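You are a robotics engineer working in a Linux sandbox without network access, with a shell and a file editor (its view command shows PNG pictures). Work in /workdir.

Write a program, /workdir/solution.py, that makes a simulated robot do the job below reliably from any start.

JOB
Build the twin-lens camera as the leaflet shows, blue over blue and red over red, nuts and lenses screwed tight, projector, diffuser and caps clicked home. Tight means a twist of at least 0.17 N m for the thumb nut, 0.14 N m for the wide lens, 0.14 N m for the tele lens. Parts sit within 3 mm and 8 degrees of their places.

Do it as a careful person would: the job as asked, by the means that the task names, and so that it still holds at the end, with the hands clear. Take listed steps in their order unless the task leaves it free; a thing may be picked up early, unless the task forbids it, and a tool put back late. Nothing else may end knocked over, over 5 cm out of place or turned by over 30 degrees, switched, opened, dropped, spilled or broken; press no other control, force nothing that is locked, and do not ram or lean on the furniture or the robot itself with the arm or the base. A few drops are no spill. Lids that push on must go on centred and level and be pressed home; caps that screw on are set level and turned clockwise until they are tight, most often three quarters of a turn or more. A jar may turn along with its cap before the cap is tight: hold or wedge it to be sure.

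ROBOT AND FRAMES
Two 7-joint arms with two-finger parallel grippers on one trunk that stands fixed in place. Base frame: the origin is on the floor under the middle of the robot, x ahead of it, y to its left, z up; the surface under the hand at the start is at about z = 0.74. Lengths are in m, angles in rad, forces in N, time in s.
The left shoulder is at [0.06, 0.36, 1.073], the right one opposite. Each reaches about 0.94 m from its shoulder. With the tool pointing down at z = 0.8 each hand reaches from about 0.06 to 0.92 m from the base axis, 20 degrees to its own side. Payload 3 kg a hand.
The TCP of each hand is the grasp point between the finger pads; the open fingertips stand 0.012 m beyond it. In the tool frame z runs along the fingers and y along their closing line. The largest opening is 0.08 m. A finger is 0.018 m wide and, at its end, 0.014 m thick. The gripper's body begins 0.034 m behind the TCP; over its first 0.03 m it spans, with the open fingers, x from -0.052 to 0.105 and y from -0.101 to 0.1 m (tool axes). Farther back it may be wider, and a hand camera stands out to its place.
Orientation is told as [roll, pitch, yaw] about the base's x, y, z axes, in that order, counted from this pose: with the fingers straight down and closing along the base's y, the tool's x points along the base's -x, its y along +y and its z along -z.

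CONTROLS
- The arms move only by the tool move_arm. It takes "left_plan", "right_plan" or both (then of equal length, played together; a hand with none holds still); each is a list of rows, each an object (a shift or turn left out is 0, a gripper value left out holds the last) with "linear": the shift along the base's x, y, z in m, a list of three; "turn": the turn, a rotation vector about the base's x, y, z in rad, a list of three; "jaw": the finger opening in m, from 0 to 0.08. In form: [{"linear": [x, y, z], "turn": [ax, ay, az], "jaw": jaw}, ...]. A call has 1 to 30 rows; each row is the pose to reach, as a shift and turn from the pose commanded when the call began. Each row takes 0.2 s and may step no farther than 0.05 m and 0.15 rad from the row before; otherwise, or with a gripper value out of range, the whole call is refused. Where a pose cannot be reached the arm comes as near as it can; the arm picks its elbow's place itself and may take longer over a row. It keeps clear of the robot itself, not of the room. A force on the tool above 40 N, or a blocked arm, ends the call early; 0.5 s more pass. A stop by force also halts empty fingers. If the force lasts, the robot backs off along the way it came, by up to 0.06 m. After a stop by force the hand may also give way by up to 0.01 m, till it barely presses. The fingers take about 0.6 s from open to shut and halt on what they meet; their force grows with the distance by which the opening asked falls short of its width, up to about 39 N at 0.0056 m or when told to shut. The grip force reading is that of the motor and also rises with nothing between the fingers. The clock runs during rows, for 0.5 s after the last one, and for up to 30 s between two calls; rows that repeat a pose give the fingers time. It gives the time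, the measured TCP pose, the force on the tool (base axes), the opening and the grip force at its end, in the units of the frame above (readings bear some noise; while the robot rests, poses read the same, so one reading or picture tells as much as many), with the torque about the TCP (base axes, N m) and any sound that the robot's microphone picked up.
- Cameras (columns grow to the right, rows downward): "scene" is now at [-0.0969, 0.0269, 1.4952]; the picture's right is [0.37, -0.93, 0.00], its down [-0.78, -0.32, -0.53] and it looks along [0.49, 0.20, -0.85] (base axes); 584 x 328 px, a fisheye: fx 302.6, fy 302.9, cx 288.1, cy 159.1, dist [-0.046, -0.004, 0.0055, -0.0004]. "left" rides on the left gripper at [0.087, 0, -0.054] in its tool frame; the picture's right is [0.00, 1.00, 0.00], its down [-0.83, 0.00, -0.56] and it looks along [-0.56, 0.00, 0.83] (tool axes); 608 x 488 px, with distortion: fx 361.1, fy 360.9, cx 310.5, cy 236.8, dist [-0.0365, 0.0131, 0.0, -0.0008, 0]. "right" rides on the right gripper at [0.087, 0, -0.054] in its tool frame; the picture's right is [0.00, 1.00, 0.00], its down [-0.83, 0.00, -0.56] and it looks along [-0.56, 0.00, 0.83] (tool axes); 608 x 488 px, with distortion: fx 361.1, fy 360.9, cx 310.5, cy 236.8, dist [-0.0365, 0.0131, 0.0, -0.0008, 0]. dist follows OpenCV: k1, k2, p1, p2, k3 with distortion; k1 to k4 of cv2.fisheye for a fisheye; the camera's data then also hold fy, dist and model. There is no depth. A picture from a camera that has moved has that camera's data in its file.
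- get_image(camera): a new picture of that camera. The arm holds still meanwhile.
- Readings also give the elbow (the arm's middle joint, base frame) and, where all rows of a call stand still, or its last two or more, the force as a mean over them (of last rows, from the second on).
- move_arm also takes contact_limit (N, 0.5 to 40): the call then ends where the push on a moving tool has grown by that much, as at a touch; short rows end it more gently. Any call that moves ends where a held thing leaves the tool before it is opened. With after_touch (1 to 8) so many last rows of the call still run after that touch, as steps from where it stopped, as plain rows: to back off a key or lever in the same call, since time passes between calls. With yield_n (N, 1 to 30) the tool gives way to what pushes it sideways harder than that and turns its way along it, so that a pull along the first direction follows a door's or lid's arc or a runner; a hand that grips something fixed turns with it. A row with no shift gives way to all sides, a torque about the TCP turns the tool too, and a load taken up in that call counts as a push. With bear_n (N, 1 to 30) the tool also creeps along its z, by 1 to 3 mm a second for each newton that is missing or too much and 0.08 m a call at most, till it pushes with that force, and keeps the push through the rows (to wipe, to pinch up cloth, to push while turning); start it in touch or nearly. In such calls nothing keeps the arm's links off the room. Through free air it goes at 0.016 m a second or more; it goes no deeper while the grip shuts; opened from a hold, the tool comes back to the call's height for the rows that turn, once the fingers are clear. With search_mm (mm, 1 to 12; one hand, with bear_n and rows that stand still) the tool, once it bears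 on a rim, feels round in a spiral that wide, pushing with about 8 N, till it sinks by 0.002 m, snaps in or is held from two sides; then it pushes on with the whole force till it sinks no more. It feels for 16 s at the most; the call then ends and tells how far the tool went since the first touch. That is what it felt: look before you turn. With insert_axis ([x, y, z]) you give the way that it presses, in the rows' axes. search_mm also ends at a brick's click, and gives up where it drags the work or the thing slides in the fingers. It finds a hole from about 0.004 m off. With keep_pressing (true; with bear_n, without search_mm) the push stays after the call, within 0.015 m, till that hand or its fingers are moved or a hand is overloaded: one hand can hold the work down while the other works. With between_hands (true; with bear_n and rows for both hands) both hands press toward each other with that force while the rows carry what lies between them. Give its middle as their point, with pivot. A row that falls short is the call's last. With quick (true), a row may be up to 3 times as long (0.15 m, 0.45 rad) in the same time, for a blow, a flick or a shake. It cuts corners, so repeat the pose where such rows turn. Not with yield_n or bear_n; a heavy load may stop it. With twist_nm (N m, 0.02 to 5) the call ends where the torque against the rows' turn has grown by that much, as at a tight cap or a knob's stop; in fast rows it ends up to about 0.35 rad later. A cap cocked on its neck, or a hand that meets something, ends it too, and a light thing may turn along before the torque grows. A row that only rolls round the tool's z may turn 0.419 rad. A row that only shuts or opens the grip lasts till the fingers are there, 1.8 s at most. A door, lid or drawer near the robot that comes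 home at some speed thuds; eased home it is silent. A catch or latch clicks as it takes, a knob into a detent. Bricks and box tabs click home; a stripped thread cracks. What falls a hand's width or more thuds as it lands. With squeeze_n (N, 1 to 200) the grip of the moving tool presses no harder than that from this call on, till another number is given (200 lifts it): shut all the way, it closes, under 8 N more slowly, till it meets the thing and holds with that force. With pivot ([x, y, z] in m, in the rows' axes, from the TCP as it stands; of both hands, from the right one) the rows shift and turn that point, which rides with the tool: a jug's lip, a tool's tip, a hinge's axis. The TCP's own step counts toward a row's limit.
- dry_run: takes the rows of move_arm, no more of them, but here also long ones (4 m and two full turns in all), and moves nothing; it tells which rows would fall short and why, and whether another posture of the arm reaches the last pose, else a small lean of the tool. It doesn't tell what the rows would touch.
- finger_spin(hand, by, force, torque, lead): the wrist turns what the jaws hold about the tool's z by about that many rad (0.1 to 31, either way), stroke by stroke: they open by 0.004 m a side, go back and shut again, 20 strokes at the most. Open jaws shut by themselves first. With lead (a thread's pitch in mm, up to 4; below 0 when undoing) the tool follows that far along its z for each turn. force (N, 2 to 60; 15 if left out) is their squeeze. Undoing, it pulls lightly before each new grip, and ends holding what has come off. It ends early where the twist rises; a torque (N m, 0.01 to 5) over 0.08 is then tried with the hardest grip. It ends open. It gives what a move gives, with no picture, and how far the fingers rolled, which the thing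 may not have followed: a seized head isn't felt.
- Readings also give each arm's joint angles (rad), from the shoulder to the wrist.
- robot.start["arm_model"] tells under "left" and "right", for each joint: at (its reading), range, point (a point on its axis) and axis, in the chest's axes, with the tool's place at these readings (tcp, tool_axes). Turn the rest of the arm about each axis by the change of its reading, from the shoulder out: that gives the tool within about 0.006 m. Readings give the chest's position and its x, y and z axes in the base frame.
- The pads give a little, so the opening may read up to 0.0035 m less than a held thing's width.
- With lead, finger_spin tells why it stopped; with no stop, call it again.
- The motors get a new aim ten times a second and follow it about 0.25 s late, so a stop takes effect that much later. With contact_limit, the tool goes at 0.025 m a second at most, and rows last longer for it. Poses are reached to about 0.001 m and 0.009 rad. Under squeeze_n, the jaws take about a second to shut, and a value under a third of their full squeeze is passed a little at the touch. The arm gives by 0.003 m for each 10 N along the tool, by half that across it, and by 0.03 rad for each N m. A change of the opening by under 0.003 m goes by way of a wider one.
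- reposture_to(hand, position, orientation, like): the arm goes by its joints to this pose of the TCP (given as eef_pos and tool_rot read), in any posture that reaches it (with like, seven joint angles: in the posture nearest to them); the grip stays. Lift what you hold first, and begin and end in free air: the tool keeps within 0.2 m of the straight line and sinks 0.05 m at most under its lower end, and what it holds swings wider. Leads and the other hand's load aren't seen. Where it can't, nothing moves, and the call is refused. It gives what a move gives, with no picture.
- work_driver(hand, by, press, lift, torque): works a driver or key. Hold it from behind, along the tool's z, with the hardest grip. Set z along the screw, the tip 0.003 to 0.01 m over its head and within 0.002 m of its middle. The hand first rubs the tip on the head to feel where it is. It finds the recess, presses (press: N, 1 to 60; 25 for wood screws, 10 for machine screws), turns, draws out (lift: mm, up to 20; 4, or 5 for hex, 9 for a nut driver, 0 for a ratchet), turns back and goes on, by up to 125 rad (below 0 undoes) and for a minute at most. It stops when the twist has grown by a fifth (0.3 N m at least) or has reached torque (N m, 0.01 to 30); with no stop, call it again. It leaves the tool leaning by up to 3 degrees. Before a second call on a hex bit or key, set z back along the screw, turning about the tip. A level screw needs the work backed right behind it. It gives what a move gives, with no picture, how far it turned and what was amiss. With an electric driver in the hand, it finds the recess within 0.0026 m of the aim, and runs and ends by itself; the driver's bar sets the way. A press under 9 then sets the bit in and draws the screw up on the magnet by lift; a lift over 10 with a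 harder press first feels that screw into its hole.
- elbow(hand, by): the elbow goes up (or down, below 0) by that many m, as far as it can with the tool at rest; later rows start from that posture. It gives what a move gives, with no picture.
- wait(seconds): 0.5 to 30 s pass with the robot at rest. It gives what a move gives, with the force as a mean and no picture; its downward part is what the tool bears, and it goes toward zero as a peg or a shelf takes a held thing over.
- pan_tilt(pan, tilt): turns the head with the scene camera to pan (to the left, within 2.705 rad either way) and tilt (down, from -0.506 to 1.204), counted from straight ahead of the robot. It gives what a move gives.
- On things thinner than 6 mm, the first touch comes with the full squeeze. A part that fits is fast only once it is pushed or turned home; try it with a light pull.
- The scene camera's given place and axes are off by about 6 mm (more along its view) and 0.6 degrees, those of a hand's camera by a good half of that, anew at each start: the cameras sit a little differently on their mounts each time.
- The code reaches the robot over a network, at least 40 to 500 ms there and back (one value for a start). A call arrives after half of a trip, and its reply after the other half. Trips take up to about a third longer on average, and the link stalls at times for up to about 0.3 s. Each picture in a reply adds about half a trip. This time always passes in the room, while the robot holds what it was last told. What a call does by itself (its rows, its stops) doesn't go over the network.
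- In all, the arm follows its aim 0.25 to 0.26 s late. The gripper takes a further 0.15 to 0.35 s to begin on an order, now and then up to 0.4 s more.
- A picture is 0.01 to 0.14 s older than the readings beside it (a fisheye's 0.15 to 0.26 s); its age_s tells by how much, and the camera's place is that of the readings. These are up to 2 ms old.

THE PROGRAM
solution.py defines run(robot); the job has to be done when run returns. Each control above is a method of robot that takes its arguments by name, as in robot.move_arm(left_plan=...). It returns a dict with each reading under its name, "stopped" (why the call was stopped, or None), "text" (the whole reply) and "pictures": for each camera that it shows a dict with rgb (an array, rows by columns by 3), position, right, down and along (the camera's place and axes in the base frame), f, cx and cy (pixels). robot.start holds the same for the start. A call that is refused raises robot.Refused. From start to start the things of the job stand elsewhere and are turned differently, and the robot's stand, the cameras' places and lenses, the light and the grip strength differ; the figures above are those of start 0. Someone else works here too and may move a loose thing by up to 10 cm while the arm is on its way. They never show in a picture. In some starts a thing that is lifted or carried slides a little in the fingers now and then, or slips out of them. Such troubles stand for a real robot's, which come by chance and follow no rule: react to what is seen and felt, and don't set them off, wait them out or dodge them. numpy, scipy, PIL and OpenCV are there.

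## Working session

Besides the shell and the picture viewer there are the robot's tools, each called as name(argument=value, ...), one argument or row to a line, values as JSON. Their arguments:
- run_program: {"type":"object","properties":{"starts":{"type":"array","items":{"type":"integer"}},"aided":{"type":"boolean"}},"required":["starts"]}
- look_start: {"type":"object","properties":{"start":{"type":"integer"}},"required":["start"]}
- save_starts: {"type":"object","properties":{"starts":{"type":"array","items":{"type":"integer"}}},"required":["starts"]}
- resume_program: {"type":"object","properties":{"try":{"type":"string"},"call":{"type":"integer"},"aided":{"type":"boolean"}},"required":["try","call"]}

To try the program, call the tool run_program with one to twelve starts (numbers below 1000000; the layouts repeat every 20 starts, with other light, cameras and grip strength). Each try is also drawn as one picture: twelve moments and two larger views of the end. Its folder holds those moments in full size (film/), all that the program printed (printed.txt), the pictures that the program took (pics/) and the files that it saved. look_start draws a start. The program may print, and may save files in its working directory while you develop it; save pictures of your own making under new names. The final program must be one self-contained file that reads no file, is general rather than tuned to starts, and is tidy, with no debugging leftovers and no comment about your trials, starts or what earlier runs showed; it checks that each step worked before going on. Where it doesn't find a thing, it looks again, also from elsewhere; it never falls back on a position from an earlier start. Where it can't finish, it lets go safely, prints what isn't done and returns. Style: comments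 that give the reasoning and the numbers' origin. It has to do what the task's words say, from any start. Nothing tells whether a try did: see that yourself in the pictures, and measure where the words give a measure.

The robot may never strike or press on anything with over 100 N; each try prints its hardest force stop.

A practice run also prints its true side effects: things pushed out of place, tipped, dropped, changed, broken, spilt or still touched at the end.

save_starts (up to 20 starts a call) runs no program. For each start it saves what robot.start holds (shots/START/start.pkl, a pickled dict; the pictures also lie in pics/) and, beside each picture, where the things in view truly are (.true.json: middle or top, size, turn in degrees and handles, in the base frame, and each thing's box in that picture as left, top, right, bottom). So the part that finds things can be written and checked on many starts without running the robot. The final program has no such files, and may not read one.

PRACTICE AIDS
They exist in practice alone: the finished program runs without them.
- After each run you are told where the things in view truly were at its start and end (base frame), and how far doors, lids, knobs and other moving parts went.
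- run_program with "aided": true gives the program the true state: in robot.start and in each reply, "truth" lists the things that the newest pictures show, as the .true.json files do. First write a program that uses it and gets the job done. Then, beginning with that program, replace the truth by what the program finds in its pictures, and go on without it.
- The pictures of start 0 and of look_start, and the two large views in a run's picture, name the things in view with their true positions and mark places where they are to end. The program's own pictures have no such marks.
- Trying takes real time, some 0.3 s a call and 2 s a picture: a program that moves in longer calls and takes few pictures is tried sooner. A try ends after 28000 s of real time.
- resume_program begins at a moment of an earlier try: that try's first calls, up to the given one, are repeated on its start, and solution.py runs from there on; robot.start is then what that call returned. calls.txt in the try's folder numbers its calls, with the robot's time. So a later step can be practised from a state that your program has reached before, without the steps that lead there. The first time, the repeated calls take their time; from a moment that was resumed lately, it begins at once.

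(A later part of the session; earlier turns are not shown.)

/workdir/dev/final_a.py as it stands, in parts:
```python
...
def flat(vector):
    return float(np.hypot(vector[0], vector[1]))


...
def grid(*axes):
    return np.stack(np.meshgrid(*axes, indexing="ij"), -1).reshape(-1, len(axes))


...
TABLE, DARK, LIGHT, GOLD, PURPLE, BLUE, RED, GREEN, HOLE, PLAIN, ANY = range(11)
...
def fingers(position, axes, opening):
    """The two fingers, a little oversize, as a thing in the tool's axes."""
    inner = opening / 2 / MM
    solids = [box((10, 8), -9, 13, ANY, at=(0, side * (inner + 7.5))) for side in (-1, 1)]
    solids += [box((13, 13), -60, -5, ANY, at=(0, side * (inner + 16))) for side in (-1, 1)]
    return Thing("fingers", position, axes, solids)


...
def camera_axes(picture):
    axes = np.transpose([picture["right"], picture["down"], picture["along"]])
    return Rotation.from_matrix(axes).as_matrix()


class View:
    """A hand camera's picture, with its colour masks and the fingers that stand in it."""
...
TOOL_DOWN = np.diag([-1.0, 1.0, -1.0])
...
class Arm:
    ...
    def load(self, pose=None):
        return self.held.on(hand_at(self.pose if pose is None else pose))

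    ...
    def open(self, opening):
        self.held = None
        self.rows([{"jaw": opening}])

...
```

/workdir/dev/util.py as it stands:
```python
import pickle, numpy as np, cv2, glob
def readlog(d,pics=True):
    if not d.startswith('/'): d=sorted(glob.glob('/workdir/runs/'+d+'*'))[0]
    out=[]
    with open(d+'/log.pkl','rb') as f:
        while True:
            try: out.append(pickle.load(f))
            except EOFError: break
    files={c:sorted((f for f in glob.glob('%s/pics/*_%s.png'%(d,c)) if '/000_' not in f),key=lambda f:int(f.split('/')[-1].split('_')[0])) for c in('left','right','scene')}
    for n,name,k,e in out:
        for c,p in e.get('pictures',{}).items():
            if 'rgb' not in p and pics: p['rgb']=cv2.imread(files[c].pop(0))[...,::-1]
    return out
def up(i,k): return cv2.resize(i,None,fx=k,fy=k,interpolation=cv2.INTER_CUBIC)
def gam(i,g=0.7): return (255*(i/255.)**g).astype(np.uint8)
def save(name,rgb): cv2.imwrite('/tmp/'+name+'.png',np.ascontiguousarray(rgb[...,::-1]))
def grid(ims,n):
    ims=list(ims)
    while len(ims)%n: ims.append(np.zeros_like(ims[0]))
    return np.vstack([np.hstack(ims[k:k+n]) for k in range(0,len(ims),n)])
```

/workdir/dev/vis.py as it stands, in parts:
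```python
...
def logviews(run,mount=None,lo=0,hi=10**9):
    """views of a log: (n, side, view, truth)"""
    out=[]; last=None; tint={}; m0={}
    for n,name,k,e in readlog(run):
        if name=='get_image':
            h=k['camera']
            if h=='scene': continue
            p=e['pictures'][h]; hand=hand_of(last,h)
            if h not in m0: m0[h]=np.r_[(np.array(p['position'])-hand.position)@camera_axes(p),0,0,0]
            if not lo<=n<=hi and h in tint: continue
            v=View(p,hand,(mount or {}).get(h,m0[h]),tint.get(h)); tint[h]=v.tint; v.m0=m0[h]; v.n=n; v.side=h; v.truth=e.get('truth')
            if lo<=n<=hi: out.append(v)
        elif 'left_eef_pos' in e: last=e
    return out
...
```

View /workdir/runs/038_start200/film.png

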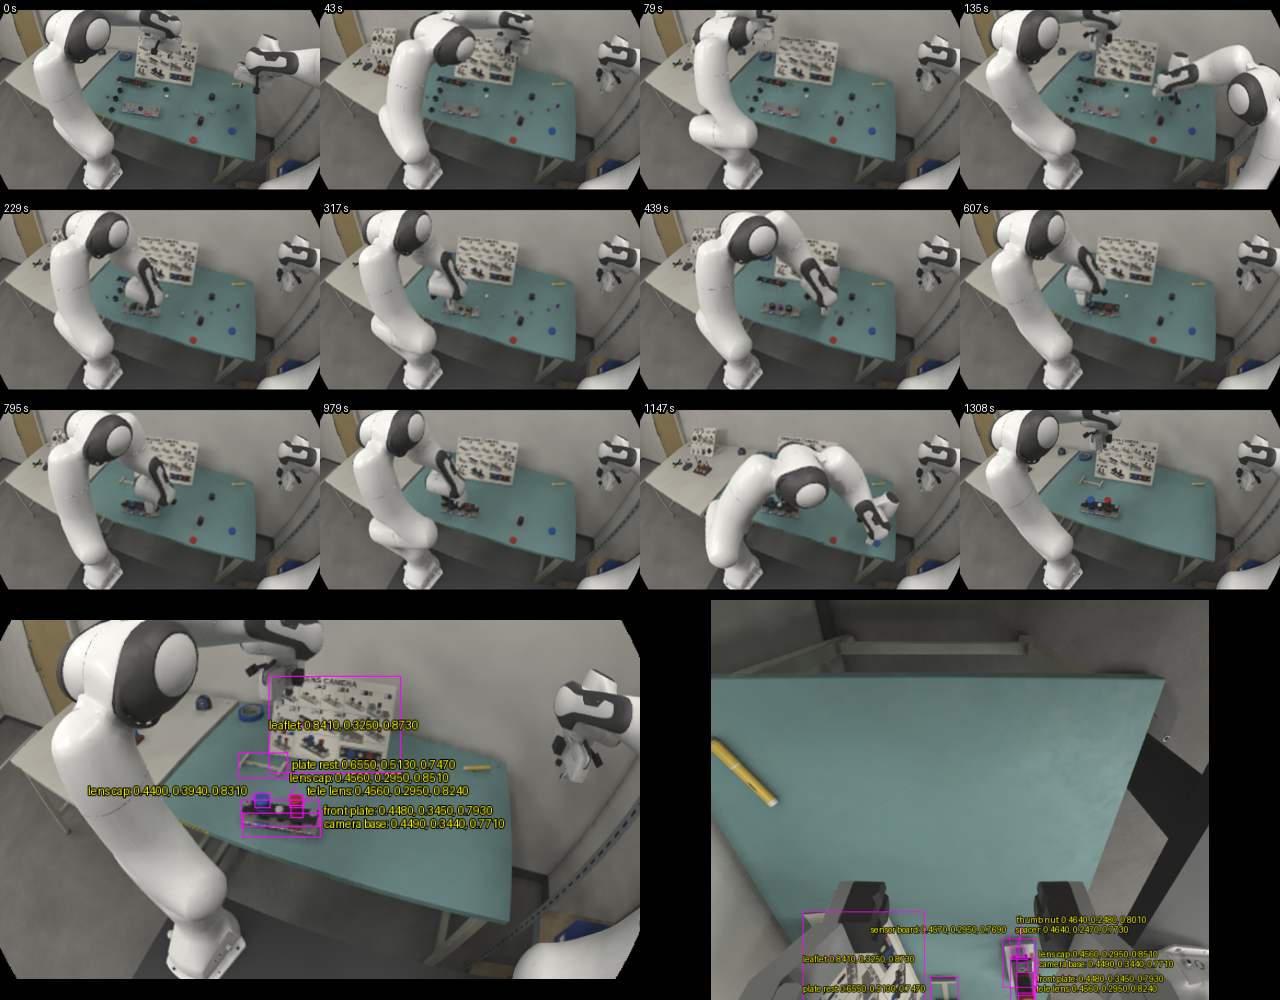

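```bash
cd /workdir/dev; cat > ends.py <<'E'
"""ends.py GLOB: for each run, the inner parts before the plate goes on, and the last close picture"""
from vis import *
ims=[]
for d in sorted(glob.glob('/workdir/runs/'+sys.argv[1])):
    P=[]
    for f in sorted(glob.glob(d+'/pics/*.json'),key=lambda f:int(f.split('/')[-1].split('_')[0])):
        if 'scene' in f or 'true' in f or '/000_' in f: continue
        p=json.load(open(f)); p['file']=f[:-5]+'.png'; p['tcp']=np.array(p['position'])-camera_axes(p)@(-.001,-.042,-.095); P.append(p)
    def view(p):
        p['rgb']=cv2.imread(p['file'])[...,::-1]; return View(p,fingers(p['tcp'],TOOL_DOWN,.05),np.array([-.001,-.042,-.095,0,0,0]))
    last=P[-1]
    # the plate is the only thing that is gripped with the TCP at 0.762
    k=[i for i,p in enumerate(P) if i>40 and abs(p['tcp'][2]-.7625)<.004 and (lambda v:(v.masks[BLUE].sum()>1500 or v.masks[RED].sum()>1500) and v.masks[DARK].sum()>40000)(view(p))]
    j=[i for i in range(k[0]) if flat(P[i]['tcp']-last['tcp'])<.18 and .80<P[i]['tcp'][2]<.83 and flat(P[i]['tcp']-P[k[0]]['tcp'])>.06][-1] if k else 0
    row=[gam(cv2.resize(cv2.imread(p['file'])[::-1,::-1,::-1],(380,305),interpolation=cv2.INTER_AREA),.7) for p in (P[j],last)]
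    ims.append(cv2.putText(np.ascontiguousarray(np.hstack(row)),d.split('start')[-1],(4,18),0,.7,(255,255,0),2))
save('a',util.grid(ims,2))
E
./py ends.py '038_*'
```

```text
(no output)
```

View /tmp/a.png

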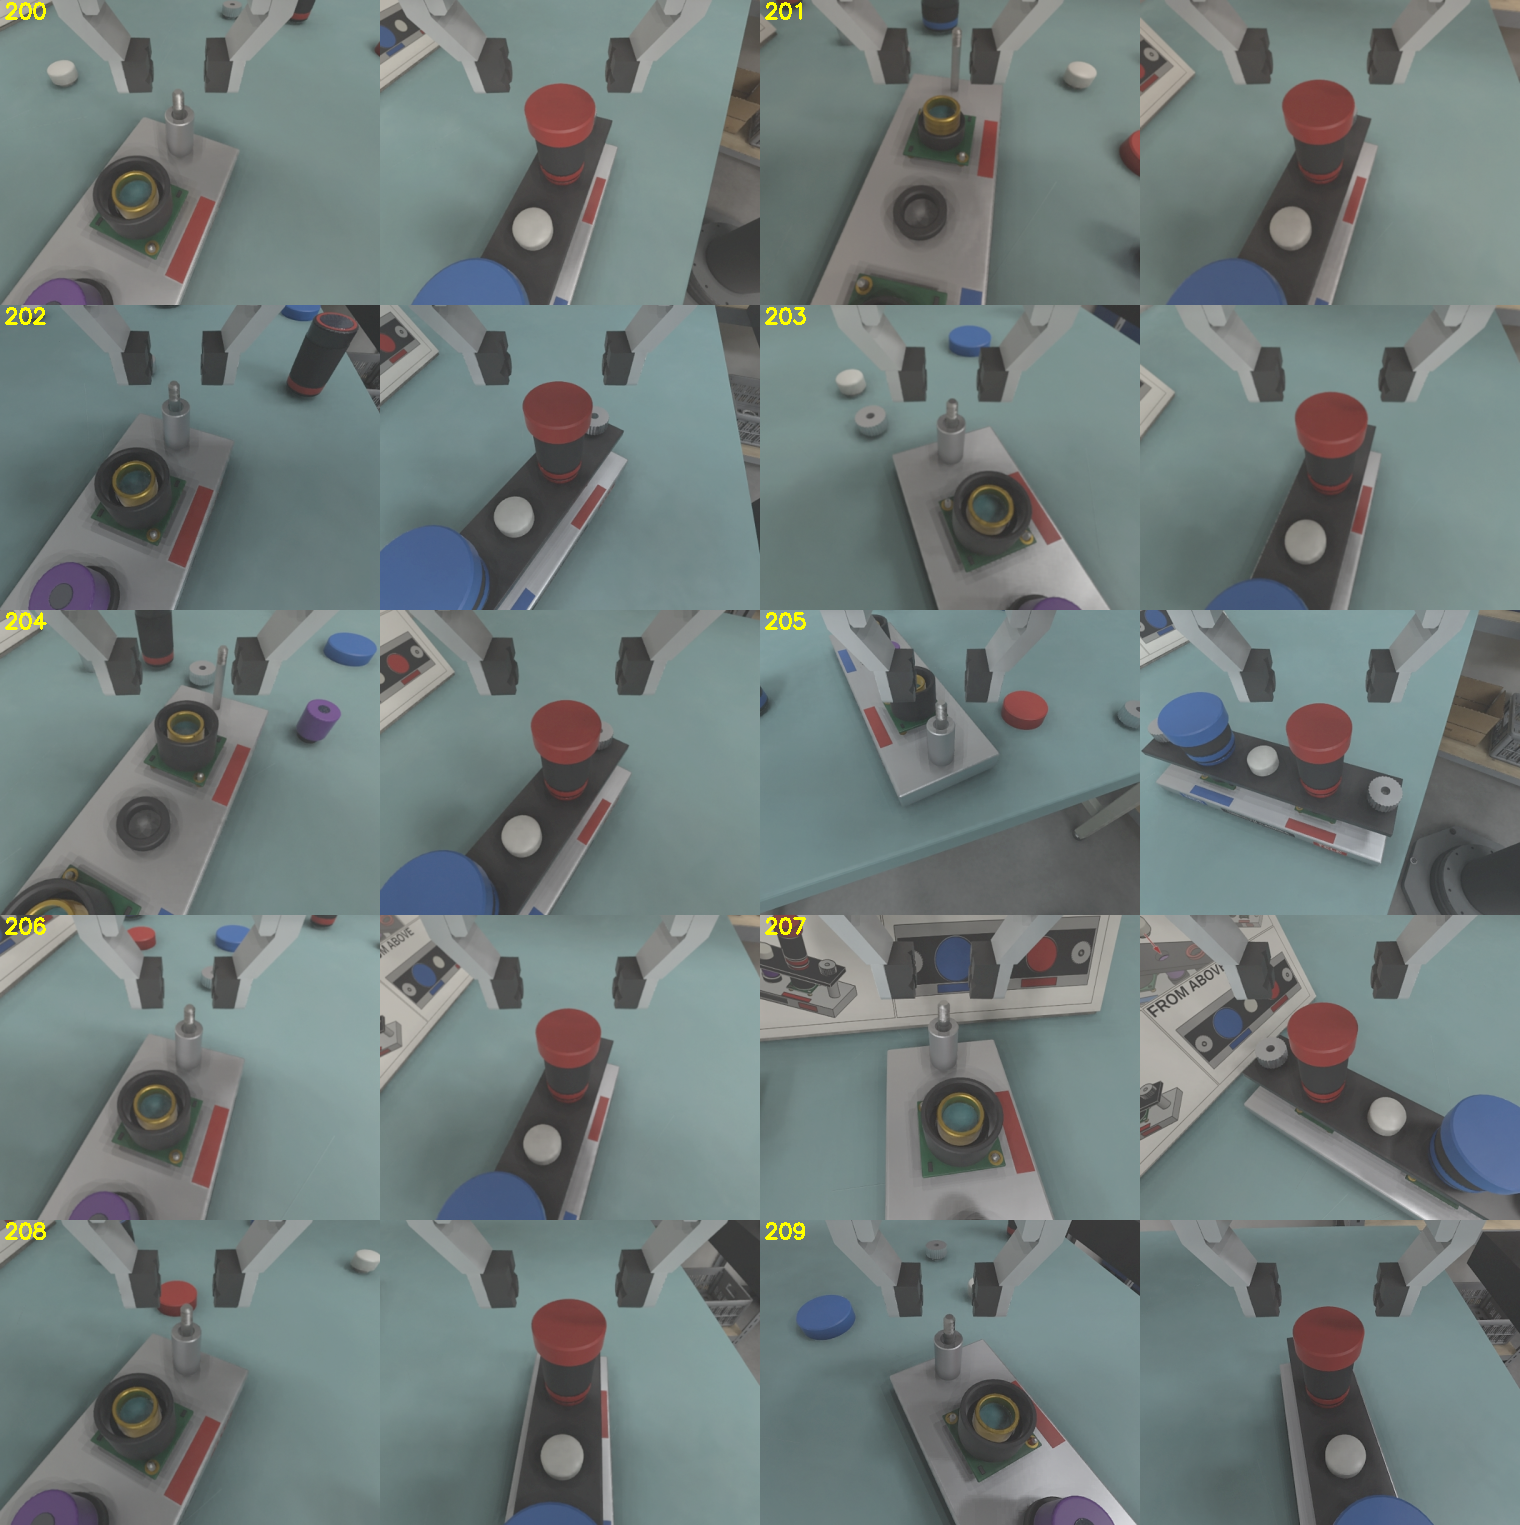

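run_program(
  starts=[210,211,212,213,214,215,216,217,218,219],
)

```text
start 210: the program ran to its end; ended at 1606 s after 1020 calls; force stops 0; side effects: none; picture: runs/039_start210/film.png
truly, at the start (base frame, m): camera base middle [0.665, 0.17, 0.771], turned -90.0 degrees; sensor board middle [0.769, 0.268, 0.747], turned 89.0 degrees; filter cell middle [0.756, 0.168, 0.747], turned -123.0 degrees; light baffle middle [0.55, 0.167, 0.751], turned 67.0 degrees; spacer middle [0.81, 0.2, 0.755], turned 54.0 degrees; sensor board middle [0.506, 0.529, 0.747], turned -60.0 degrees; filter cell middle [0.569, 0.296, 0.747], turned 3.0 degrees; spacer middle [0.671, -0.011, 0.755], turned -55.0 degrees; front plate middle [0.679, 0.425, 0.759], turned -76.0 degrees; thumb nut middle [0.771, -0.06, 0.747], turned -39.0 degrees; thumb nut middle [0.77, 0.089, 0.747], turned 127.0 degrees; dot projector middle [0.599, 0.021, 0.753], turned 8.0 degrees; diffuser middle [0.794, -0.192, 0.749], turned 24.0 degrees; wide lens middle [0.535, -0.128, 0.76], turned 95.0 degrees; lens cap middle [0.483, 0.173, 0.746], turned -8.0 degrees; tele lens middle [0.699, -0.129, 0.77], turned -173.0 degrees
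truly, at the end (base frame, m): camera base middle [0.661, 0.167, 0.771], turned -92.0 degrees; spacer middle [0.657, 0.07, 0.773], turned -74.0 degrees; front plate middle [0.662, 0.166, 0.793], turned -92.0 degrees; thumb nut middle [0.657, 0.069, 0.801], turned 53.0 degrees; diffuser middle [0.662, 0.166, 0.798], turned -8.0 degrees; wide lens middle [0.664, 0.216, 0.814], turned -94.0 degrees; lens cap middle [0.664, 0.216, 0.831], turned 1.0 degrees; tele lens middle [0.659, 0.117, 0.824], turned -18.0 degrees; lens cap middle [0.659, 0.117, 0.851], turned -47.0 degrees; plate rest middle [0.679, 0.425, 0.747], turned -76.0 degrees
board: there is no room to seat the board
board: there is no room to seat the board
The camera is built.

start 211: the program ran to its end; ended at 1354 s after 866 calls; force stops 0; side effects: none; picture: runs/039_start211/film.png
truly, at the start (base frame, m): camera base middle [0.457, 0.176, 0.771], turned 80.0 degrees; sensor board middle [0.359, 0.385, 0.747], turned -41.0 degrees; filter cell middle [0.407, 0.516, 0.747], turned -142.0 degrees; light baffle middle [0.444, 0.441, 0.751], turned 16.0 degrees; spacer middle [0.57, 0.195, 0.755], turned -10.0 degrees; sensor board middle [0.349, 0.154, 0.747], turned -73.0 degrees; filter cell middle [0.423, 0.391, 0.747], turned 2.0 degrees; light baffle middle [0.359, 0.312, 0.751], turned -159.0 degrees; spacer middle [0.595, 0.02, 0.755], turned 144.0 degrees; front plate middle [0.562, 0.433, 0.759], turned -87.0 degrees; thumb nut middle [0.553, 0.096, 0.747], turned -123.0 degrees; thumb nut middle [0.553, -0.188, 0.747], turned 111.0 degrees; dot projector middle [0.339, -0.277, 0.753], turned 170.0 degrees; diffuser middle [0.709, -0.242, 0.749], turned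 167.0 degrees; wide lens middle [0.325, 0.016, 0.76], turned -58.0 degrees; lens cap middle [0.432, -0.03, 0.746], turned -101.0 degrees
truly, at the end (base frame, m): camera base middle [0.457, 0.173, 0.771], turned 77.0 degrees; front plate middle [0.457, 0.173, 0.793], turned 77.0 degrees; thumb nut middle [0.435, 0.077, 0.801], turned 64.0 degrees; thumb nut middle [0.48, 0.268, 0.801], turned -143.0 degrees; diffuser middle [0.457, 0.173, 0.798], turned -144.0 degrees; wide lens middle [0.446, 0.125, 0.814], turned 102.0 degrees; lens cap middle [0.446, 0.125, 0.831], turned -125.0 degrees; tele lens middle [0.469, 0.222, 0.824], turned -157.0 degrees; lens cap middle [0.469, 0.222, 0.851], turned 79.0 degrees; plate rest middle [0.561, 0.433, 0.747], turned -87.0 degrees; leaflet middle [0.774, 0.217, 0.873], turned -91.0 degrees; highlighter middle [0.885, -0.34, 0.749], turned -65.0 degrees
The camera is built.

start 212: the program ran to its end; ended at 1526 s after 970 calls; force stops 0; side effects: none; picture: runs/039_start212/film.png
truly, at the start (base frame, m): camera base middle [0.41, 0.07, 0.771], turned -103.0 degrees; sensor board middle [0.646, 0.105, 0.747], turned 158.0 degrees; filter cell middle [0.583, 0.183, 0.747], turned -171.0 degrees; light baffle middle [0.664, 0.353, 0.751], turned -158.0 degrees; spacer middle [0.565, 0.057, 0.755], turned -22.0 degrees; sensor board middle [0.47, 0.265, 0.747], turned -120.0 degrees; filter cell middle [0.518, 0.202, 0.747], turned 171.0 degrees; light baffle middle [0.474, 0.456, 0.751], turned 137.0 degrees; spacer middle [0.395, -0.109, 0.755], turned 123.0 degrees; front plate middle [0.579, 0.351, 0.759], turned -81.0 degrees; thumb nut middle [0.479, -0.316, 0.747], turned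 -66.0 degrees; thumb nut middle [0.391, -0.383, 0.747], turned 71.0 degrees; dot projector middle [0.68, -0.302, 0.753], turned 99.0 degrees; diffuser middle [0.642, 0.014, 0.749], turned -176.0 degrees; wide lens middle [0.568, -0.162, 0.76], turned -99.0 degrees; lens cap middle [0.481, -0.195, 0.746], turned -25.0 degrees
truly, at the end (base frame, m): camera base middle [0.401, 0.069, 0.771], turned -108.0 degrees; sensor board middle [0.386, 0.022, 0.769], turned 72.0 degrees; light baffle middle [0.416, 0.115, 0.775], turned 135.0 degrees; spacer middle [0.432, 0.162, 0.773], turned -105.0 degrees; sensor board middle [0.416, 0.116, 0.769], turned -108.0 degrees; light baffle middle [0.386, 0.022, 0.775], turned 63.0 degrees; spacer middle [0.37, -0.024, 0.773], turned 102.0 degrees; front plate middle [0.401, 0.068, 0.793], turned -109.0 degrees; thumb nut middle [0.432, 0.162, 0.801], turned 81.0 degrees; thumb nut middle [0.37, -0.024, 0.801], turned 141.0 degrees; dot projector middle [0.401, 0.069, 0.773], turned 156.0 degrees; diffuser middle [0.401, 0.068, 0.798], turned -122.0 degrees; wide lens middle [0.417, 0.115, 0.814], turned 47.0 degrees; lens cap middle [0.417, 0.115, 0.83], turned 5.0 degrees; tele lens middle [0.385, 0.02, 0.824], turned 69.0 degrees; lens cap middle [0.385, 0.02, 0.851], turned -133.0 degrees
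red cap: the red cap left the fingers
The camera is built.

start 213: the program ran to its end; ended at 1765 s after 1268 calls; force stops 0; side effects: none; picture: runs/039_start213/film.png
truly, at the start (base frame, m): camera base middle [0.476, 0.178, 0.771], turned -89.0 degrees; sensor board middle [0.319, 0.337, 0.747], turned 104.0 degrees; light baffle middle [0.392, 0.245, 0.751], turned 67.0 degrees; spacer middle [0.637, 0.054, 0.755], turned -108.0 degrees; sensor board middle [0.587, 0.23, 0.747], turned -70.0 degrees; light baffle middle [0.43, 0.592, 0.751], turned -50.0 degrees; spacer middle [0.604, -0.218, 0.755], turned 133.0 degrees; front plate middle [0.586, 0.464, 0.759], turned -76.0 degrees; thumb nut middle [0.535, -0.006, 0.747], turned 129.0 degrees; thumb nut middle [0.281, -0.03, 0.747], turned -160.0 degrees; dot projector middle [0.421, -0.141, 0.753], turned -82.0 degrees; diffuser middle [0.477, -0.254, 0.749], turned -161.0 degrees; wide lens middle [0.307, 0.212, 0.76], turned 3.0 degrees; lens cap middle [0.342, 0.123, 0.746], turned 52.0 degrees; tele lens middle [0.544, -0.293, 0.77], turned -121.0 degrees; lens cap middle [0.525, -0.067, 0.746], turned -74.0 degrees
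truly, at the end (base frame, m): camera base middle [0.467, 0.179, 0.771], turned -94.0 degrees; sensor board middle [0.463, 0.129, 0.769], turned -95.0 degrees; sensor board middle [0.471, 0.229, 0.769], turned -94.0 degrees; front plate middle [0.467, 0.179, 0.793], turned -94.0 degrees; diffuser middle [0.467, 0.179, 0.798], turned 155.0 degrees; wide lens middle [0.471, 0.229, 0.814], turned 100.0 degrees; lens cap middle [0.471, 0.229, 0.831], turned 27.0 degrees; tele lens middle [0.463, 0.13, 0.824], turned 51.0 degrees; lens cap middle [0.463, 0.13, 0.851], turned -88.0 degrees; plate rest middle [0.586, 0.464, 0.747], turned -76.0 degrees; leaflet middle [0.784, 0.16, 0.873], turned -95.0 degrees; highlighter middle [0.835, -0.29, 0.749], turned -65.0 degrees
board: the board left the fingers
baffle: the baffle left the fingers
baffle: the baffle left the fingers
diffuser: the diffuser left the fingers
The camera is built.

start 214: the program ran to its end; ended at 1441 s after 1006 calls; force stops 0; side effects: none; picture: runs/039_start214/film.png
truly, at the start (base frame, m): camera base middle [0.5, 0.179, 0.771], turned -172.0 degrees; sensor board middle [0.414, 0.597, 0.747], turned -153.0 degrees; light baffle middle [0.418, 0.343, 0.751], turned 150.0 degrees; spacer middle [0.7, 0.172, 0.755], turned 61.0 degrees; sensor board middle [0.702, 0.26, 0.747], turned -143.0 degrees; filter cell middle [0.559, 0.31, 0.747], turned 40.0 degrees; light baffle middle [0.611, 0.276, 0.751], turned 85.0 degrees; spacer middle [0.447, 0.023, 0.755], turned -22.0 degrees; front plate middle [0.566, 0.515, 0.759], turned -66.0 degrees; thumb nut middle [0.613, -0.003, 0.747], turned -35.0 degrees; thumb nut middle [0.554, -0.157, 0.747], turned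 -53.0 degrees; dot projector middle [0.405, -0.156, 0.753], turned 77.0 degrees; diffuser middle [0.402, -0.007, 0.749], turned 28.0 degrees; wide lens middle [0.536, -0.065, 0.76], turned 144.0 degrees; lens cap middle [0.667, -0.207, 0.746], turned 139.0 degrees; tele lens middle [0.638, 0.079, 0.77], turned -68.0 degrees
truly, at the end (base frame, m): camera base middle [0.484, 0.181, 0.771], turned -175.0 degrees; sensor board middle [0.435, 0.177, 0.769], turned 5.0 degrees; light baffle middle [0.435, 0.177, 0.775], turned 39.0 degrees; spacer middle [0.582, 0.189, 0.773], turned 33.0 degrees; sensor board middle [0.534, 0.185, 0.769], turned -175.0 degrees; light baffle middle [0.535, 0.186, 0.775], turned 163.0 degrees; front plate middle [0.484, 0.182, 0.793], turned -175.0 degrees; thumb nut middle [0.582, 0.189, 0.801], turned 150.0 degrees; thumb nut middle [0.387, 0.173, 0.801], turned 67.0 degrees; dot projector middle [0.484, 0.181, 0.773], turned 163.0 degrees; diffuser middle [0.484, 0.182, 0.798], turned 70.0 degrees; wide lens middle [0.534, 0.186, 0.814], turned -66.0 degrees; lens cap middle [0.534, 0.186, 0.831], turned 167.0 degrees; tele lens middle [0.435, 0.178, 0.824], turned 69.0 degrees; lens cap middle [0.435, 0.178, 0.851], turned -122.0 degrees; plate rest middle [0.566, 0.515, 0.747], turned -66.0 degrees
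nut: the nut left the fingers
blue cap: the blue cap left the fingers
The camera is built.

start 215: the program ran to its end; ended at 1527 s after 1043 calls; force stops 0; side effects: none; picture: runs/039_start215/film.png
truly, at the start (base frame, m): camera base middle [0.515, 0.12, 0.771], turned -90.0 degrees; sensor board middle [0.423, 0.341, 0.747], turned -106.0 degrees; filter cell middle [0.471, 0.403, 0.747], turned -131.0 degrees; light baffle middle [0.368, 0.432, 0.751], turned -93.0 degrees; spacer middle [0.447, -0.13, 0.755], turned 25.0 degrees; sensor board middle [0.339, 0.339, 0.747], turned -7.0 degrees; filter cell middle [0.61, 0.267, 0.747], turned 110.0 degrees; light baffle middle [0.39, 0.249, 0.751], turned -117.0 degrees; spacer middle [0.492, -0.295, 0.755], turned 78.0 degrees; front plate middle [0.594, 0.414, 0.759], turned -119.0 degrees; thumb nut middle [0.519, -0.136, 0.747], turned -122.0 degrees; thumb nut middle [0.66, -0.084, 0.747], turned 145.0 degrees; dot projector middle [0.343, -0.174, 0.753], turned 129.0 degrees; diffuser middle [0.714, -0.232, 0.749], turned 150.0 degrees; wide lens middle [0.5, -0.079, 0.76], turned 5.0 degrees; lens cap middle [0.438, 0.146, 0.746], turned -85.0 degrees
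truly, at the end (base frame, m): camera base middle [0.505, 0.125, 0.771], turned -96.0 degrees; sensor board middle [0.511, 0.174, 0.769], turned -96.0 degrees; sensor board middle [0.5, 0.075, 0.769], turned -96.0 degrees; spacer middle [0.494, 0.028, 0.773], turned 132.0 degrees; front plate middle [0.505, 0.125, 0.793], turned -96.0 degrees; thumb nut middle [0.494, 0.028, 0.801], turned -20.0 degrees; diffuser middle [0.505, 0.125, 0.798], turned 149.0 degrees; wide lens middle [0.51, 0.175, 0.814], turned 138.0 degrees; lens cap middle [0.51, 0.175, 0.831], turned -122.0 degrees; tele lens middle [0.499, 0.075, 0.824], turned -153.0 degrees; lens cap middle [0.499, 0.075, 0.851], turned -122.0 degrees; plate rest middle [0.594, 0.414, 0.747], turned -119.0 degrees; highlighter middle [0.885, -0.34, 0.749], turned -65.0 degrees
The camera is built.

start 216: the program ran to its end; ended at 1729 s after 1147 calls; force stops 0; side effects: none; picture: runs/039_start216/film.png
truly, at the start (base frame, m): camera base middle [0.584, 0.017, 0.771], turned 28.0 degrees; sensor board middle [0.537, 0.494, 0.747], turned 121.0 degrees; light baffle middle [0.409, 0.223, 0.751], turned 80.0 degrees; spacer middle [0.724, -0.14, 0.755], turned 145.0 degrees; sensor board middle [0.417, 0.331, 0.747], turned -23.0 degrees; filter cell middle [0.609, 0.143, 0.747], turned 84.0 degrees; light baffle middle [0.421, 0.068, 0.751], turned -22.0 degrees; spacer middle [0.595, -0.371, 0.755], turned 144.0 degrees; front plate middle [0.586, 0.31, 0.759], turned -75.0 degrees; thumb nut middle [0.643, -0.223, 0.747], turned 158.0 degrees; dot projector middle [0.447, -0.207, 0.753], turned 162.0 degrees; diffuser middle [0.58, -0.269, 0.749], turned 69.0 degrees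; wide lens middle [0.585, -0.153, 0.76], turned -142.0 degrees; lens cap middle [0.375, -0.241, 0.746], turned 2.0 degrees; tele lens middle [0.723, -0.308, 0.77], turned 49.0 degrees; lens cap middle [0.504, -0.237, 0.746], turned 90.0 degrees
truly, at the end (base frame, m): camera base middle [0.569, 0.023, 0.771], turned 17.0 degrees; sensor board middle [0.616, 0.038, 0.769], turned 17.0 degrees; light baffle middle [0.616, 0.038, 0.775], turned 4.0 degrees; spacer middle [0.475, -0.005, 0.773], turned 138.0 degrees; sensor board middle [0.522, 0.009, 0.769], turned -163.0 degrees; light baffle middle [0.522, 0.008, 0.775], turned -78.0 degrees; spacer middle [0.662, 0.051, 0.773], turned 137.0 degrees; front plate middle [0.568, 0.023, 0.793], turned 17.0 degrees; thumb nut middle [0.475, -0.005, 0.801], turned -179.0 degrees; thumb nut middle [0.663, 0.051, 0.801], turned -133.0 degrees; dot projector middle [0.569, 0.023, 0.773], turned 90.0 degrees; diffuser middle [0.568, 0.023, 0.798], turned 6.0 degrees; wide lens middle [0.52, 0.009, 0.814], turned -2.0 degrees; lens cap middle [0.52, 0.009, 0.831], turned -64.0 degrees; tele lens middle [0.616, 0.038, 0.824], turned -146.0 degrees; lens cap middle [0.616, 0.038, 0.851], turned 127.0 degrees
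blue cap: the blue cap left the fingers
The camera is built.

start 217: the program ran to its end; ended at 1164 s after 820 calls; force stops 0; side effects: none; picture: runs/039_start217/film.png
truly, at the start (base frame, m): camera base middle [0.516, 0.207, 0.771], turned -96.0 degrees; sensor board middle [0.356, 0.518, 0.747], turned 54.0 degrees; filter cell middle [0.551, 0.362, 0.747], turned 7.0 degrees; light baffle middle [0.512, 0.42, 0.751], turned -5.0 degrees; spacer middle [0.448, -0.006, 0.755], turned 54.0 degrees; sensor board middle [0.505, 0.629, 0.747], turned -123.0 degrees; filter cell middle [0.604, 0.129, 0.747], turned -53.0 degrees; light baffle middle [0.676, 0.271, 0.751], turned -21.0 degrees; spacer middle [0.494, 0.354, 0.755], turned 145.0 degrees; front plate middle [0.656, 0.512, 0.759], turned -89.0 degrees; thumb nut middle [0.39, 0.098, 0.747], turned 34.0 degrees; thumb nut middle [0.653, 0.135, 0.747], turned -144.0 degrees; dot projector middle [0.422, 0.183, 0.753], turned 102.0 degrees; diffuser middle [0.437, -0.09, 0.749], turned -89.0 degrees; wide lens middle [0.511, -0.184, 0.76], turned 27.0 degrees; lens cap middle [0.389, 0.306, 0.746], turned 150.0 degrees
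truly, at the end (base frame, m): camera base middle [0.516, 0.207, 0.771], turned -98.0 degrees; sensor board middle [0.523, 0.256, 0.769], turned -98.0 degrees; spacer middle [0.503, 0.109, 0.773], turned 74.0 degrees; sensor board middle [0.51, 0.158, 0.769], turned 82.0 degrees; front plate middle [0.516, 0.206, 0.793], turned -98.0 degrees; thumb nut middle [0.503, 0.11, 0.801], turned -98.0 degrees; diffuser middle [0.516, 0.206, 0.798], turned -4.0 degrees; wide lens middle [0.523, 0.256, 0.814], turned -128.0 degrees; lens cap middle [0.523, 0.256, 0.831], turned 145.0 degrees; tele lens middle [0.509, 0.157, 0.824], turned -94.0 degrees; lens cap middle [0.509, 0.157, 0.851], turned 79.0 degrees; plate rest middle [0.656, 0.512, 0.747], turned -89.0 degrees; leaflet middle [0.834, 0.183, 0.873], turned -95.0 degrees
The camera is built.

start 218: the program ran to its end; ended at 1984 s after 1168 calls; force stops 0; side effects: none; picture: runs/039_start218/film.png
truly, at the start (base frame, m): camera base middle [0.539, 0.203, 0.771], turned -94.0 degrees; sensor board middle [0.384, 0.341, 0.747], turned 41.0 degrees; filter cell middle [0.442, 0.286, 0.747], turned 167.0 degrees; light baffle middle [0.483, 0.415, 0.751], turned 138.0 degrees; spacer middle [0.581, 0.029, 0.755], turned 154.0 degrees; sensor board middle [0.367, 0.145, 0.747], turned 134.0 degrees; filter cell middle [0.647, 0.296, 0.747], turned -17.0 degrees; light baffle middle [0.409, 0.478, 0.751], turned -75.0 degrees; spacer middle [0.702, 0.176, 0.755], turned -136.0 degrees; front plate middle [0.596, 0.532, 0.759], turned -115.0 degrees; thumb nut middle [0.441, 0.116, 0.747], turned -1.0 degrees; thumb nut middle [0.607, -0.042, 0.747], turned -27.0 degrees; dot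 projector middle [0.494, -0.119, 0.753], turned -67.0 degrees; diffuser middle [0.457, 0.232, 0.749], turned -66.0 degrees; wide lens middle [0.661, 0.122, 0.76], turned -178.0 degrees; lens cap middle [0.336, 0.054, 0.746], turned 124.0 degrees
truly, at the end (base frame, m): camera base middle [0.537, 0.202, 0.771], turned -94.0 degrees; spacer middle [0.529, 0.105, 0.773], turned -86.0 degrees; front plate middle [0.537, 0.202, 0.793], turned -94.0 degrees; thumb nut middle [0.529, 0.104, 0.801], turned -129.0 degrees; diffuser middle [0.537, 0.202, 0.798], turned -103.0 degrees; wide lens middle [0.541, 0.251, 0.814], turned -91.0 degrees; lens cap middle [0.541, 0.251, 0.831], turned 155.0 degrees; tele lens middle [0.533, 0.152, 0.824], turned 172.0 degrees; lens cap middle [0.533, 0.152, 0.851], turned 132.0 degrees; leaflet middle [0.831, 0.299, 0.873], turned -89.0 degrees; plate rest middle [0.596, 0.532, 0.747], turned -115.0 degrees
nut: the nut left the fingers
nut: the nut could not be taken
The camera is built.

start 219: the program ran to its end; ended at 1576 s after 1119 calls; force stops 0; side effects: none; picture: runs/039_start219/film.png
truly, at the start (base frame, m): camera base middle [0.668, 0.202, 0.771], turned -174.0 degrees; sensor board middle [0.492, 0.341, 0.747], turned 61.0 degrees; filter cell middle [0.582, 0.298, 0.747], turned -174.0 degrees; light baffle middle [0.527, 0.604, 0.751], turned -120.0 degrees; spacer middle [0.627, -0.159, 0.755], turned -126.0 degrees; sensor board middle [0.586, 0.096, 0.747], turned 114.0 degrees; light baffle middle [0.571, 0.428, 0.751], turned 118.0 degrees; spacer middle [0.629, 0.003, 0.755], turned -166.0 degrees; front plate middle [0.704, 0.385, 0.759], turned -96.0 degrees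; thumb nut middle [0.735, -0.104, 0.747], turned 171.0 degrees; thumb nut middle [0.545, -0.144, 0.747], turned -39.0 degrees; dot projector middle [0.617, 0.04, 0.753], turned 92.0 degrees; diffuser middle [0.683, 0.07, 0.749], turned 42.0 degrees; wide lens middle [0.45, 0.19, 0.76], turned 163.0 degrees; lens cap middle [0.486, -0.175, 0.746], turned 85.0 degrees; tele lens middle [0.793, -0.153, 0.77], turned 109.0 degrees
truly, at the end (base frame, m): camera base middle [0.65, 0.196, 0.771], turned -176.0 degrees; sensor board middle [0.601, 0.192, 0.769], turned -176.0 degrees; light baffle middle [0.601, 0.192, 0.775], turned -90.0 degrees; spacer middle [0.552, 0.19, 0.773], turned -65.0 degrees; sensor board middle [0.7, 0.199, 0.769], turned -176.0 degrees; light baffle middle [0.7, 0.2, 0.775], turned 168.0 degrees; spacer middle [0.747, 0.203, 0.773], turned -107.0 degrees; front plate middle [0.65, 0.196, 0.793], turned -176.0 degrees; thumb nut middle [0.748, 0.203, 0.801], turned 8.0 degrees; thumb nut middle [0.552, 0.189, 0.801], turned 125.0 degrees; dot projector middle [0.65, 0.196, 0.773], turned 145.0 degrees; diffuser middle [0.65, 0.196, 0.798], turned -68.0 degrees; wide lens middle [0.7, 0.199, 0.814], turned -71.0 degrees; lens cap middle [0.7, 0.199, 0.831], turned 135.0 degrees; tele lens middle [0.6, 0.193, 0.824], turned -76.0 degrees; lens cap middle [0.6, 0.193, 0.851], turned 142.0 degrees
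The camera is built.
```

```bash
cd /workdir; md5sum solution.py dev/final_a.py runs/038_start200/solution.py runs/039_start219/solution.py; for r in runs/038_* runs/039_*; do echo "$r: $(tr '\n' '|' < $r/printed.txt)"; done; cd dev; ./py ends.py '039_*'
```

```text
92b8fe17e10cb331308b709e801d2f93  solution.py
92b8fe17e10cb331308b709e801d2f93  dev/final_a.py
92b8fe17e10cb331308b709e801d2f93  runs/038_start200/solution.py
92b8fe17e10cb331308b709e801d2f93  runs/039_start219/solution.py
runs/038_start200: The camera is built.|
runs/038_start201: wide: the wide left the fingers|The camera is built.|
runs/038_start202: The camera is built.|
runs/038_start203: The camera is built.|
runs/038_start204: The camera is built.|
runs/038_start205: board: there is no room to seat the board|The camera is built.|
runs/038_start206: The camera is built.|
runs/038_start207: The camera is built.|
runs/038_start208: The camera is built.|
runs/038_start209: The camera is built.|
runs/039_start210: board: there is no room to seat the board|board: there is no room to seat the board|The camera is built.|
runs/039_start211: The camera is built.|
runs/039_start212: red cap: the red cap left the fingers|The camera is built.|
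runs/039_start213: board: the board left the fingers|baffle: the baffle left the fingers|baffle: the baffle left the fingers|diffuser: the diffuser left the fingers|The camera is built.|
runs/039_start214: nut: the nut left the fingers|blue cap: the blue cap left the fingers|The camera is built.|
runs/039_start215: The camera is built.|
runs/039_start216: blue cap: the blue cap left the fingers|The camera is built.|
runs/039_start217: The camera is built.|
runs/039_start218: nut: the nut left the fingers|nut: the nut could not be taken|The camera is built.|
runs/039_start219: The camera is built.|
```

View /tmp/a.png

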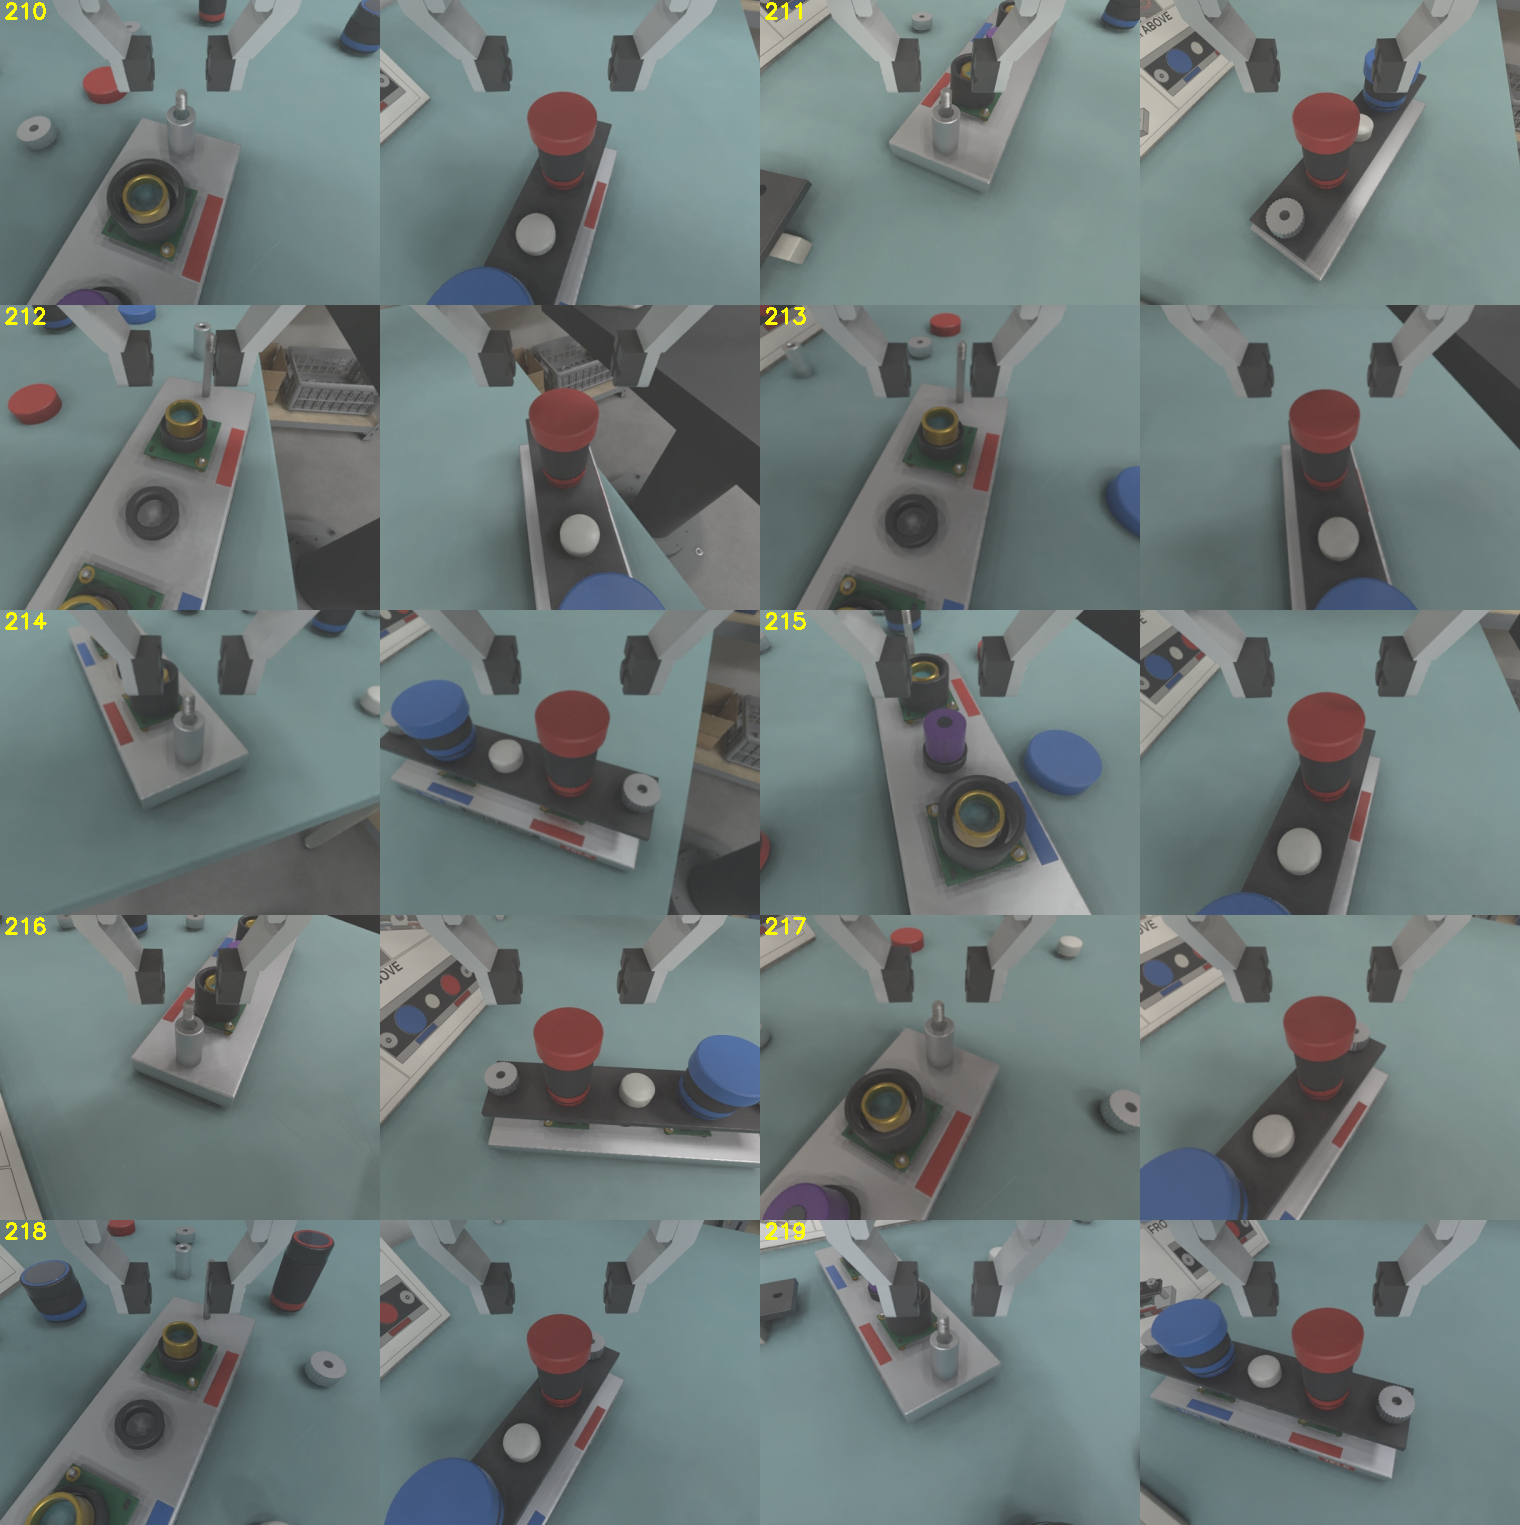

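```bash
cd /workdir/dev; cat > tcp.py <<'E'
"""tcp.py RUN [lo hi]: where the hand was at each picture; with lo hi, a sheet"""
from vis import *
d=sorted(glob.glob('/workdir/runs/'+sys.argv[1]+'*'))[0]; P=[]
for f in sorted(glob.glob(d+'/pics/*.json'),key=lambda f:int(f.split('/')[-1].split('_')[0])):
    if 'scene' in f or 'true' in f or '/000_' in f: continue
    p=json.load(open(f)); n=int(f.split('/')[-1].split('_')[0]); A=camera_axes(p)
    P.append((n,f[:-5]+'.png',(np.array(p['position'])-A@(-.001,-.042,-.095))*1000,np.degrees(np.arctan2(-A[0,0],A[1,0]))))
lo,hi=(int(a) for a in sys.argv[2:4]); P=[p for p in P if lo<=p[0]<=hi]
if len(sys.argv)>4:
    P=P[::int(sys.argv[4])]
    save('a',util.grid([cv2.putText(np.ascontiguousarray(gam(cv2.resize(cv2.imread(f)[::-1,::-1,::-1][:330,100:500],(260,214),interpolation=cv2.INTER_AREA),.75)),str(n),(4,14),0,.5,(255,255,0)) for n,f,_,_ in P],6))
else: print(' '.join('%d%s(%.0f,%.0f,%.0f)'%(n,f.split('_')[-1][0],*t) for n,f,t,y in P))
E
./py tcp.py 039_start218 480 1000; echo; ./py tcp.py 039_start210 100 290
```

```text
554l(545,298,838) 558l(607,-44,800) 561l(607,-44,769) 570l(607,-45,757) 577l(549,70,928) 580l(550,72,929) 585l(547,70,928) 596l(559,65,928) 600l(557,67,927) 604l(556,65,929) 616l(558,65,928) 620l(557,67,929) 625l(556,65,929) 637l(558,65,929) 641l(556,67,928) 646l(555,66,929) 658l(558,65,928) 662l(557,67,929) 667l(554,65,928) 680l(557,64,928) 683l(556,67,928) 687l(555,65,929) 699l(557,64,928) 702l(557,68,928) 706l(554,65,929) 718l(557,65,928) 721l(556,67,928) 725l(555,66,929) 737l(556,64,928) 741l(556,67,928) 746l(553,65,929) 751l(556,64,929) 754l(556,69,929) 758l(553,65,928) 771l(556,65,928) 774l(555,68,928) 779l(553,65,928) 788l(556,65,929) 792l(555,69,928) 797l(553,66,929) 805l(555,65,928) 809l(555,67,928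) 815l(553,66,929) 827l(555,65,929) 830l(555,68,928) 834l(554,66,929) 843l(555,65,928) 846l(555,68,929) 850l(552,65,928) 855l(569,42,796) 858l(562,56,769) 877r(556,-79,929) 880r(555,-79,927) 884r(558,-79,928) 889l(544,-74,800) 892l(542,-85,771) 906r(548,-99,928) 909r(547,-99,927) 914r(549,-98,928) 918l(533,-120,802) 921l(533,-120,769) 931l(534,-119,756) 937l(531,104,823)

101r(601,67,869) 105r(557,-17,867) 108r(643,27,898) 112r(549,43,868) 116r(617,-25,869) 120r(604,68,900) 123r(560,-18,866) 130l(769,266,798) 134l(771,268,771) 147l(770,267,755) 158l(556,407,799) 161l(557,410,769) 172l(557,410,757) 183l(555,407,800) 186l(557,407,771) 193l(556,407,756) 200l(665,220,789) 206l(664,218,807) 211l(505,526,799) 214l(508,529,770) 222l(506,528,756) 230l(665,118,789) 239l(666,118,806) 244l(758,169,800) 247l(756,167,928) 250l(758,168,928) 256l(754,168,928) 262l(754,266,799) 265l(751,265,770) 272l(753,266,758) 278l(666,220,797) 284l(666,219,815) 288l(571,295,799)
```

```bash
cd /workdir/dev; ./py tcp.py 039_start218 570 935 2; sed -n '520,560p' ../runs/039_start218/calls.txt | awk '{printf "%s:%s:%s ",$1,$2,substr($4,1,4)}'
```

```text
520:683.9:move 521:685.0:wait 522:685.0:get_ 523:686.3:move 524:691.5:move 525:692.5:move 526:694.3:move 527:699.0:move 528:700.1:wait 529:700.1:get_ 530:704.2:move 531:705.3:wait 532:705.4:get_ 533:710.9:move 534:713.1:move 535:714.2:wait 536:714.2:get_ 537:735.3:move 538:736.3:move 539:737.7:move 540:738.4:move 541:741.2:move 542:742.8:move 543:743.6:move 544:747.6:move 545:748.4:move 546:749.4:wait 547:749.5:get_ 548:753.6:move 549:754.7:wait 550:754.8:get_ 551:760.3:move 552:762.5:move 553:763.5:wait 554:763.6:get_ 555:784.3:move 556:785.3:move 557:786.7:move 558:787.5:move 559:790.3:move 560:791.9:move 
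```

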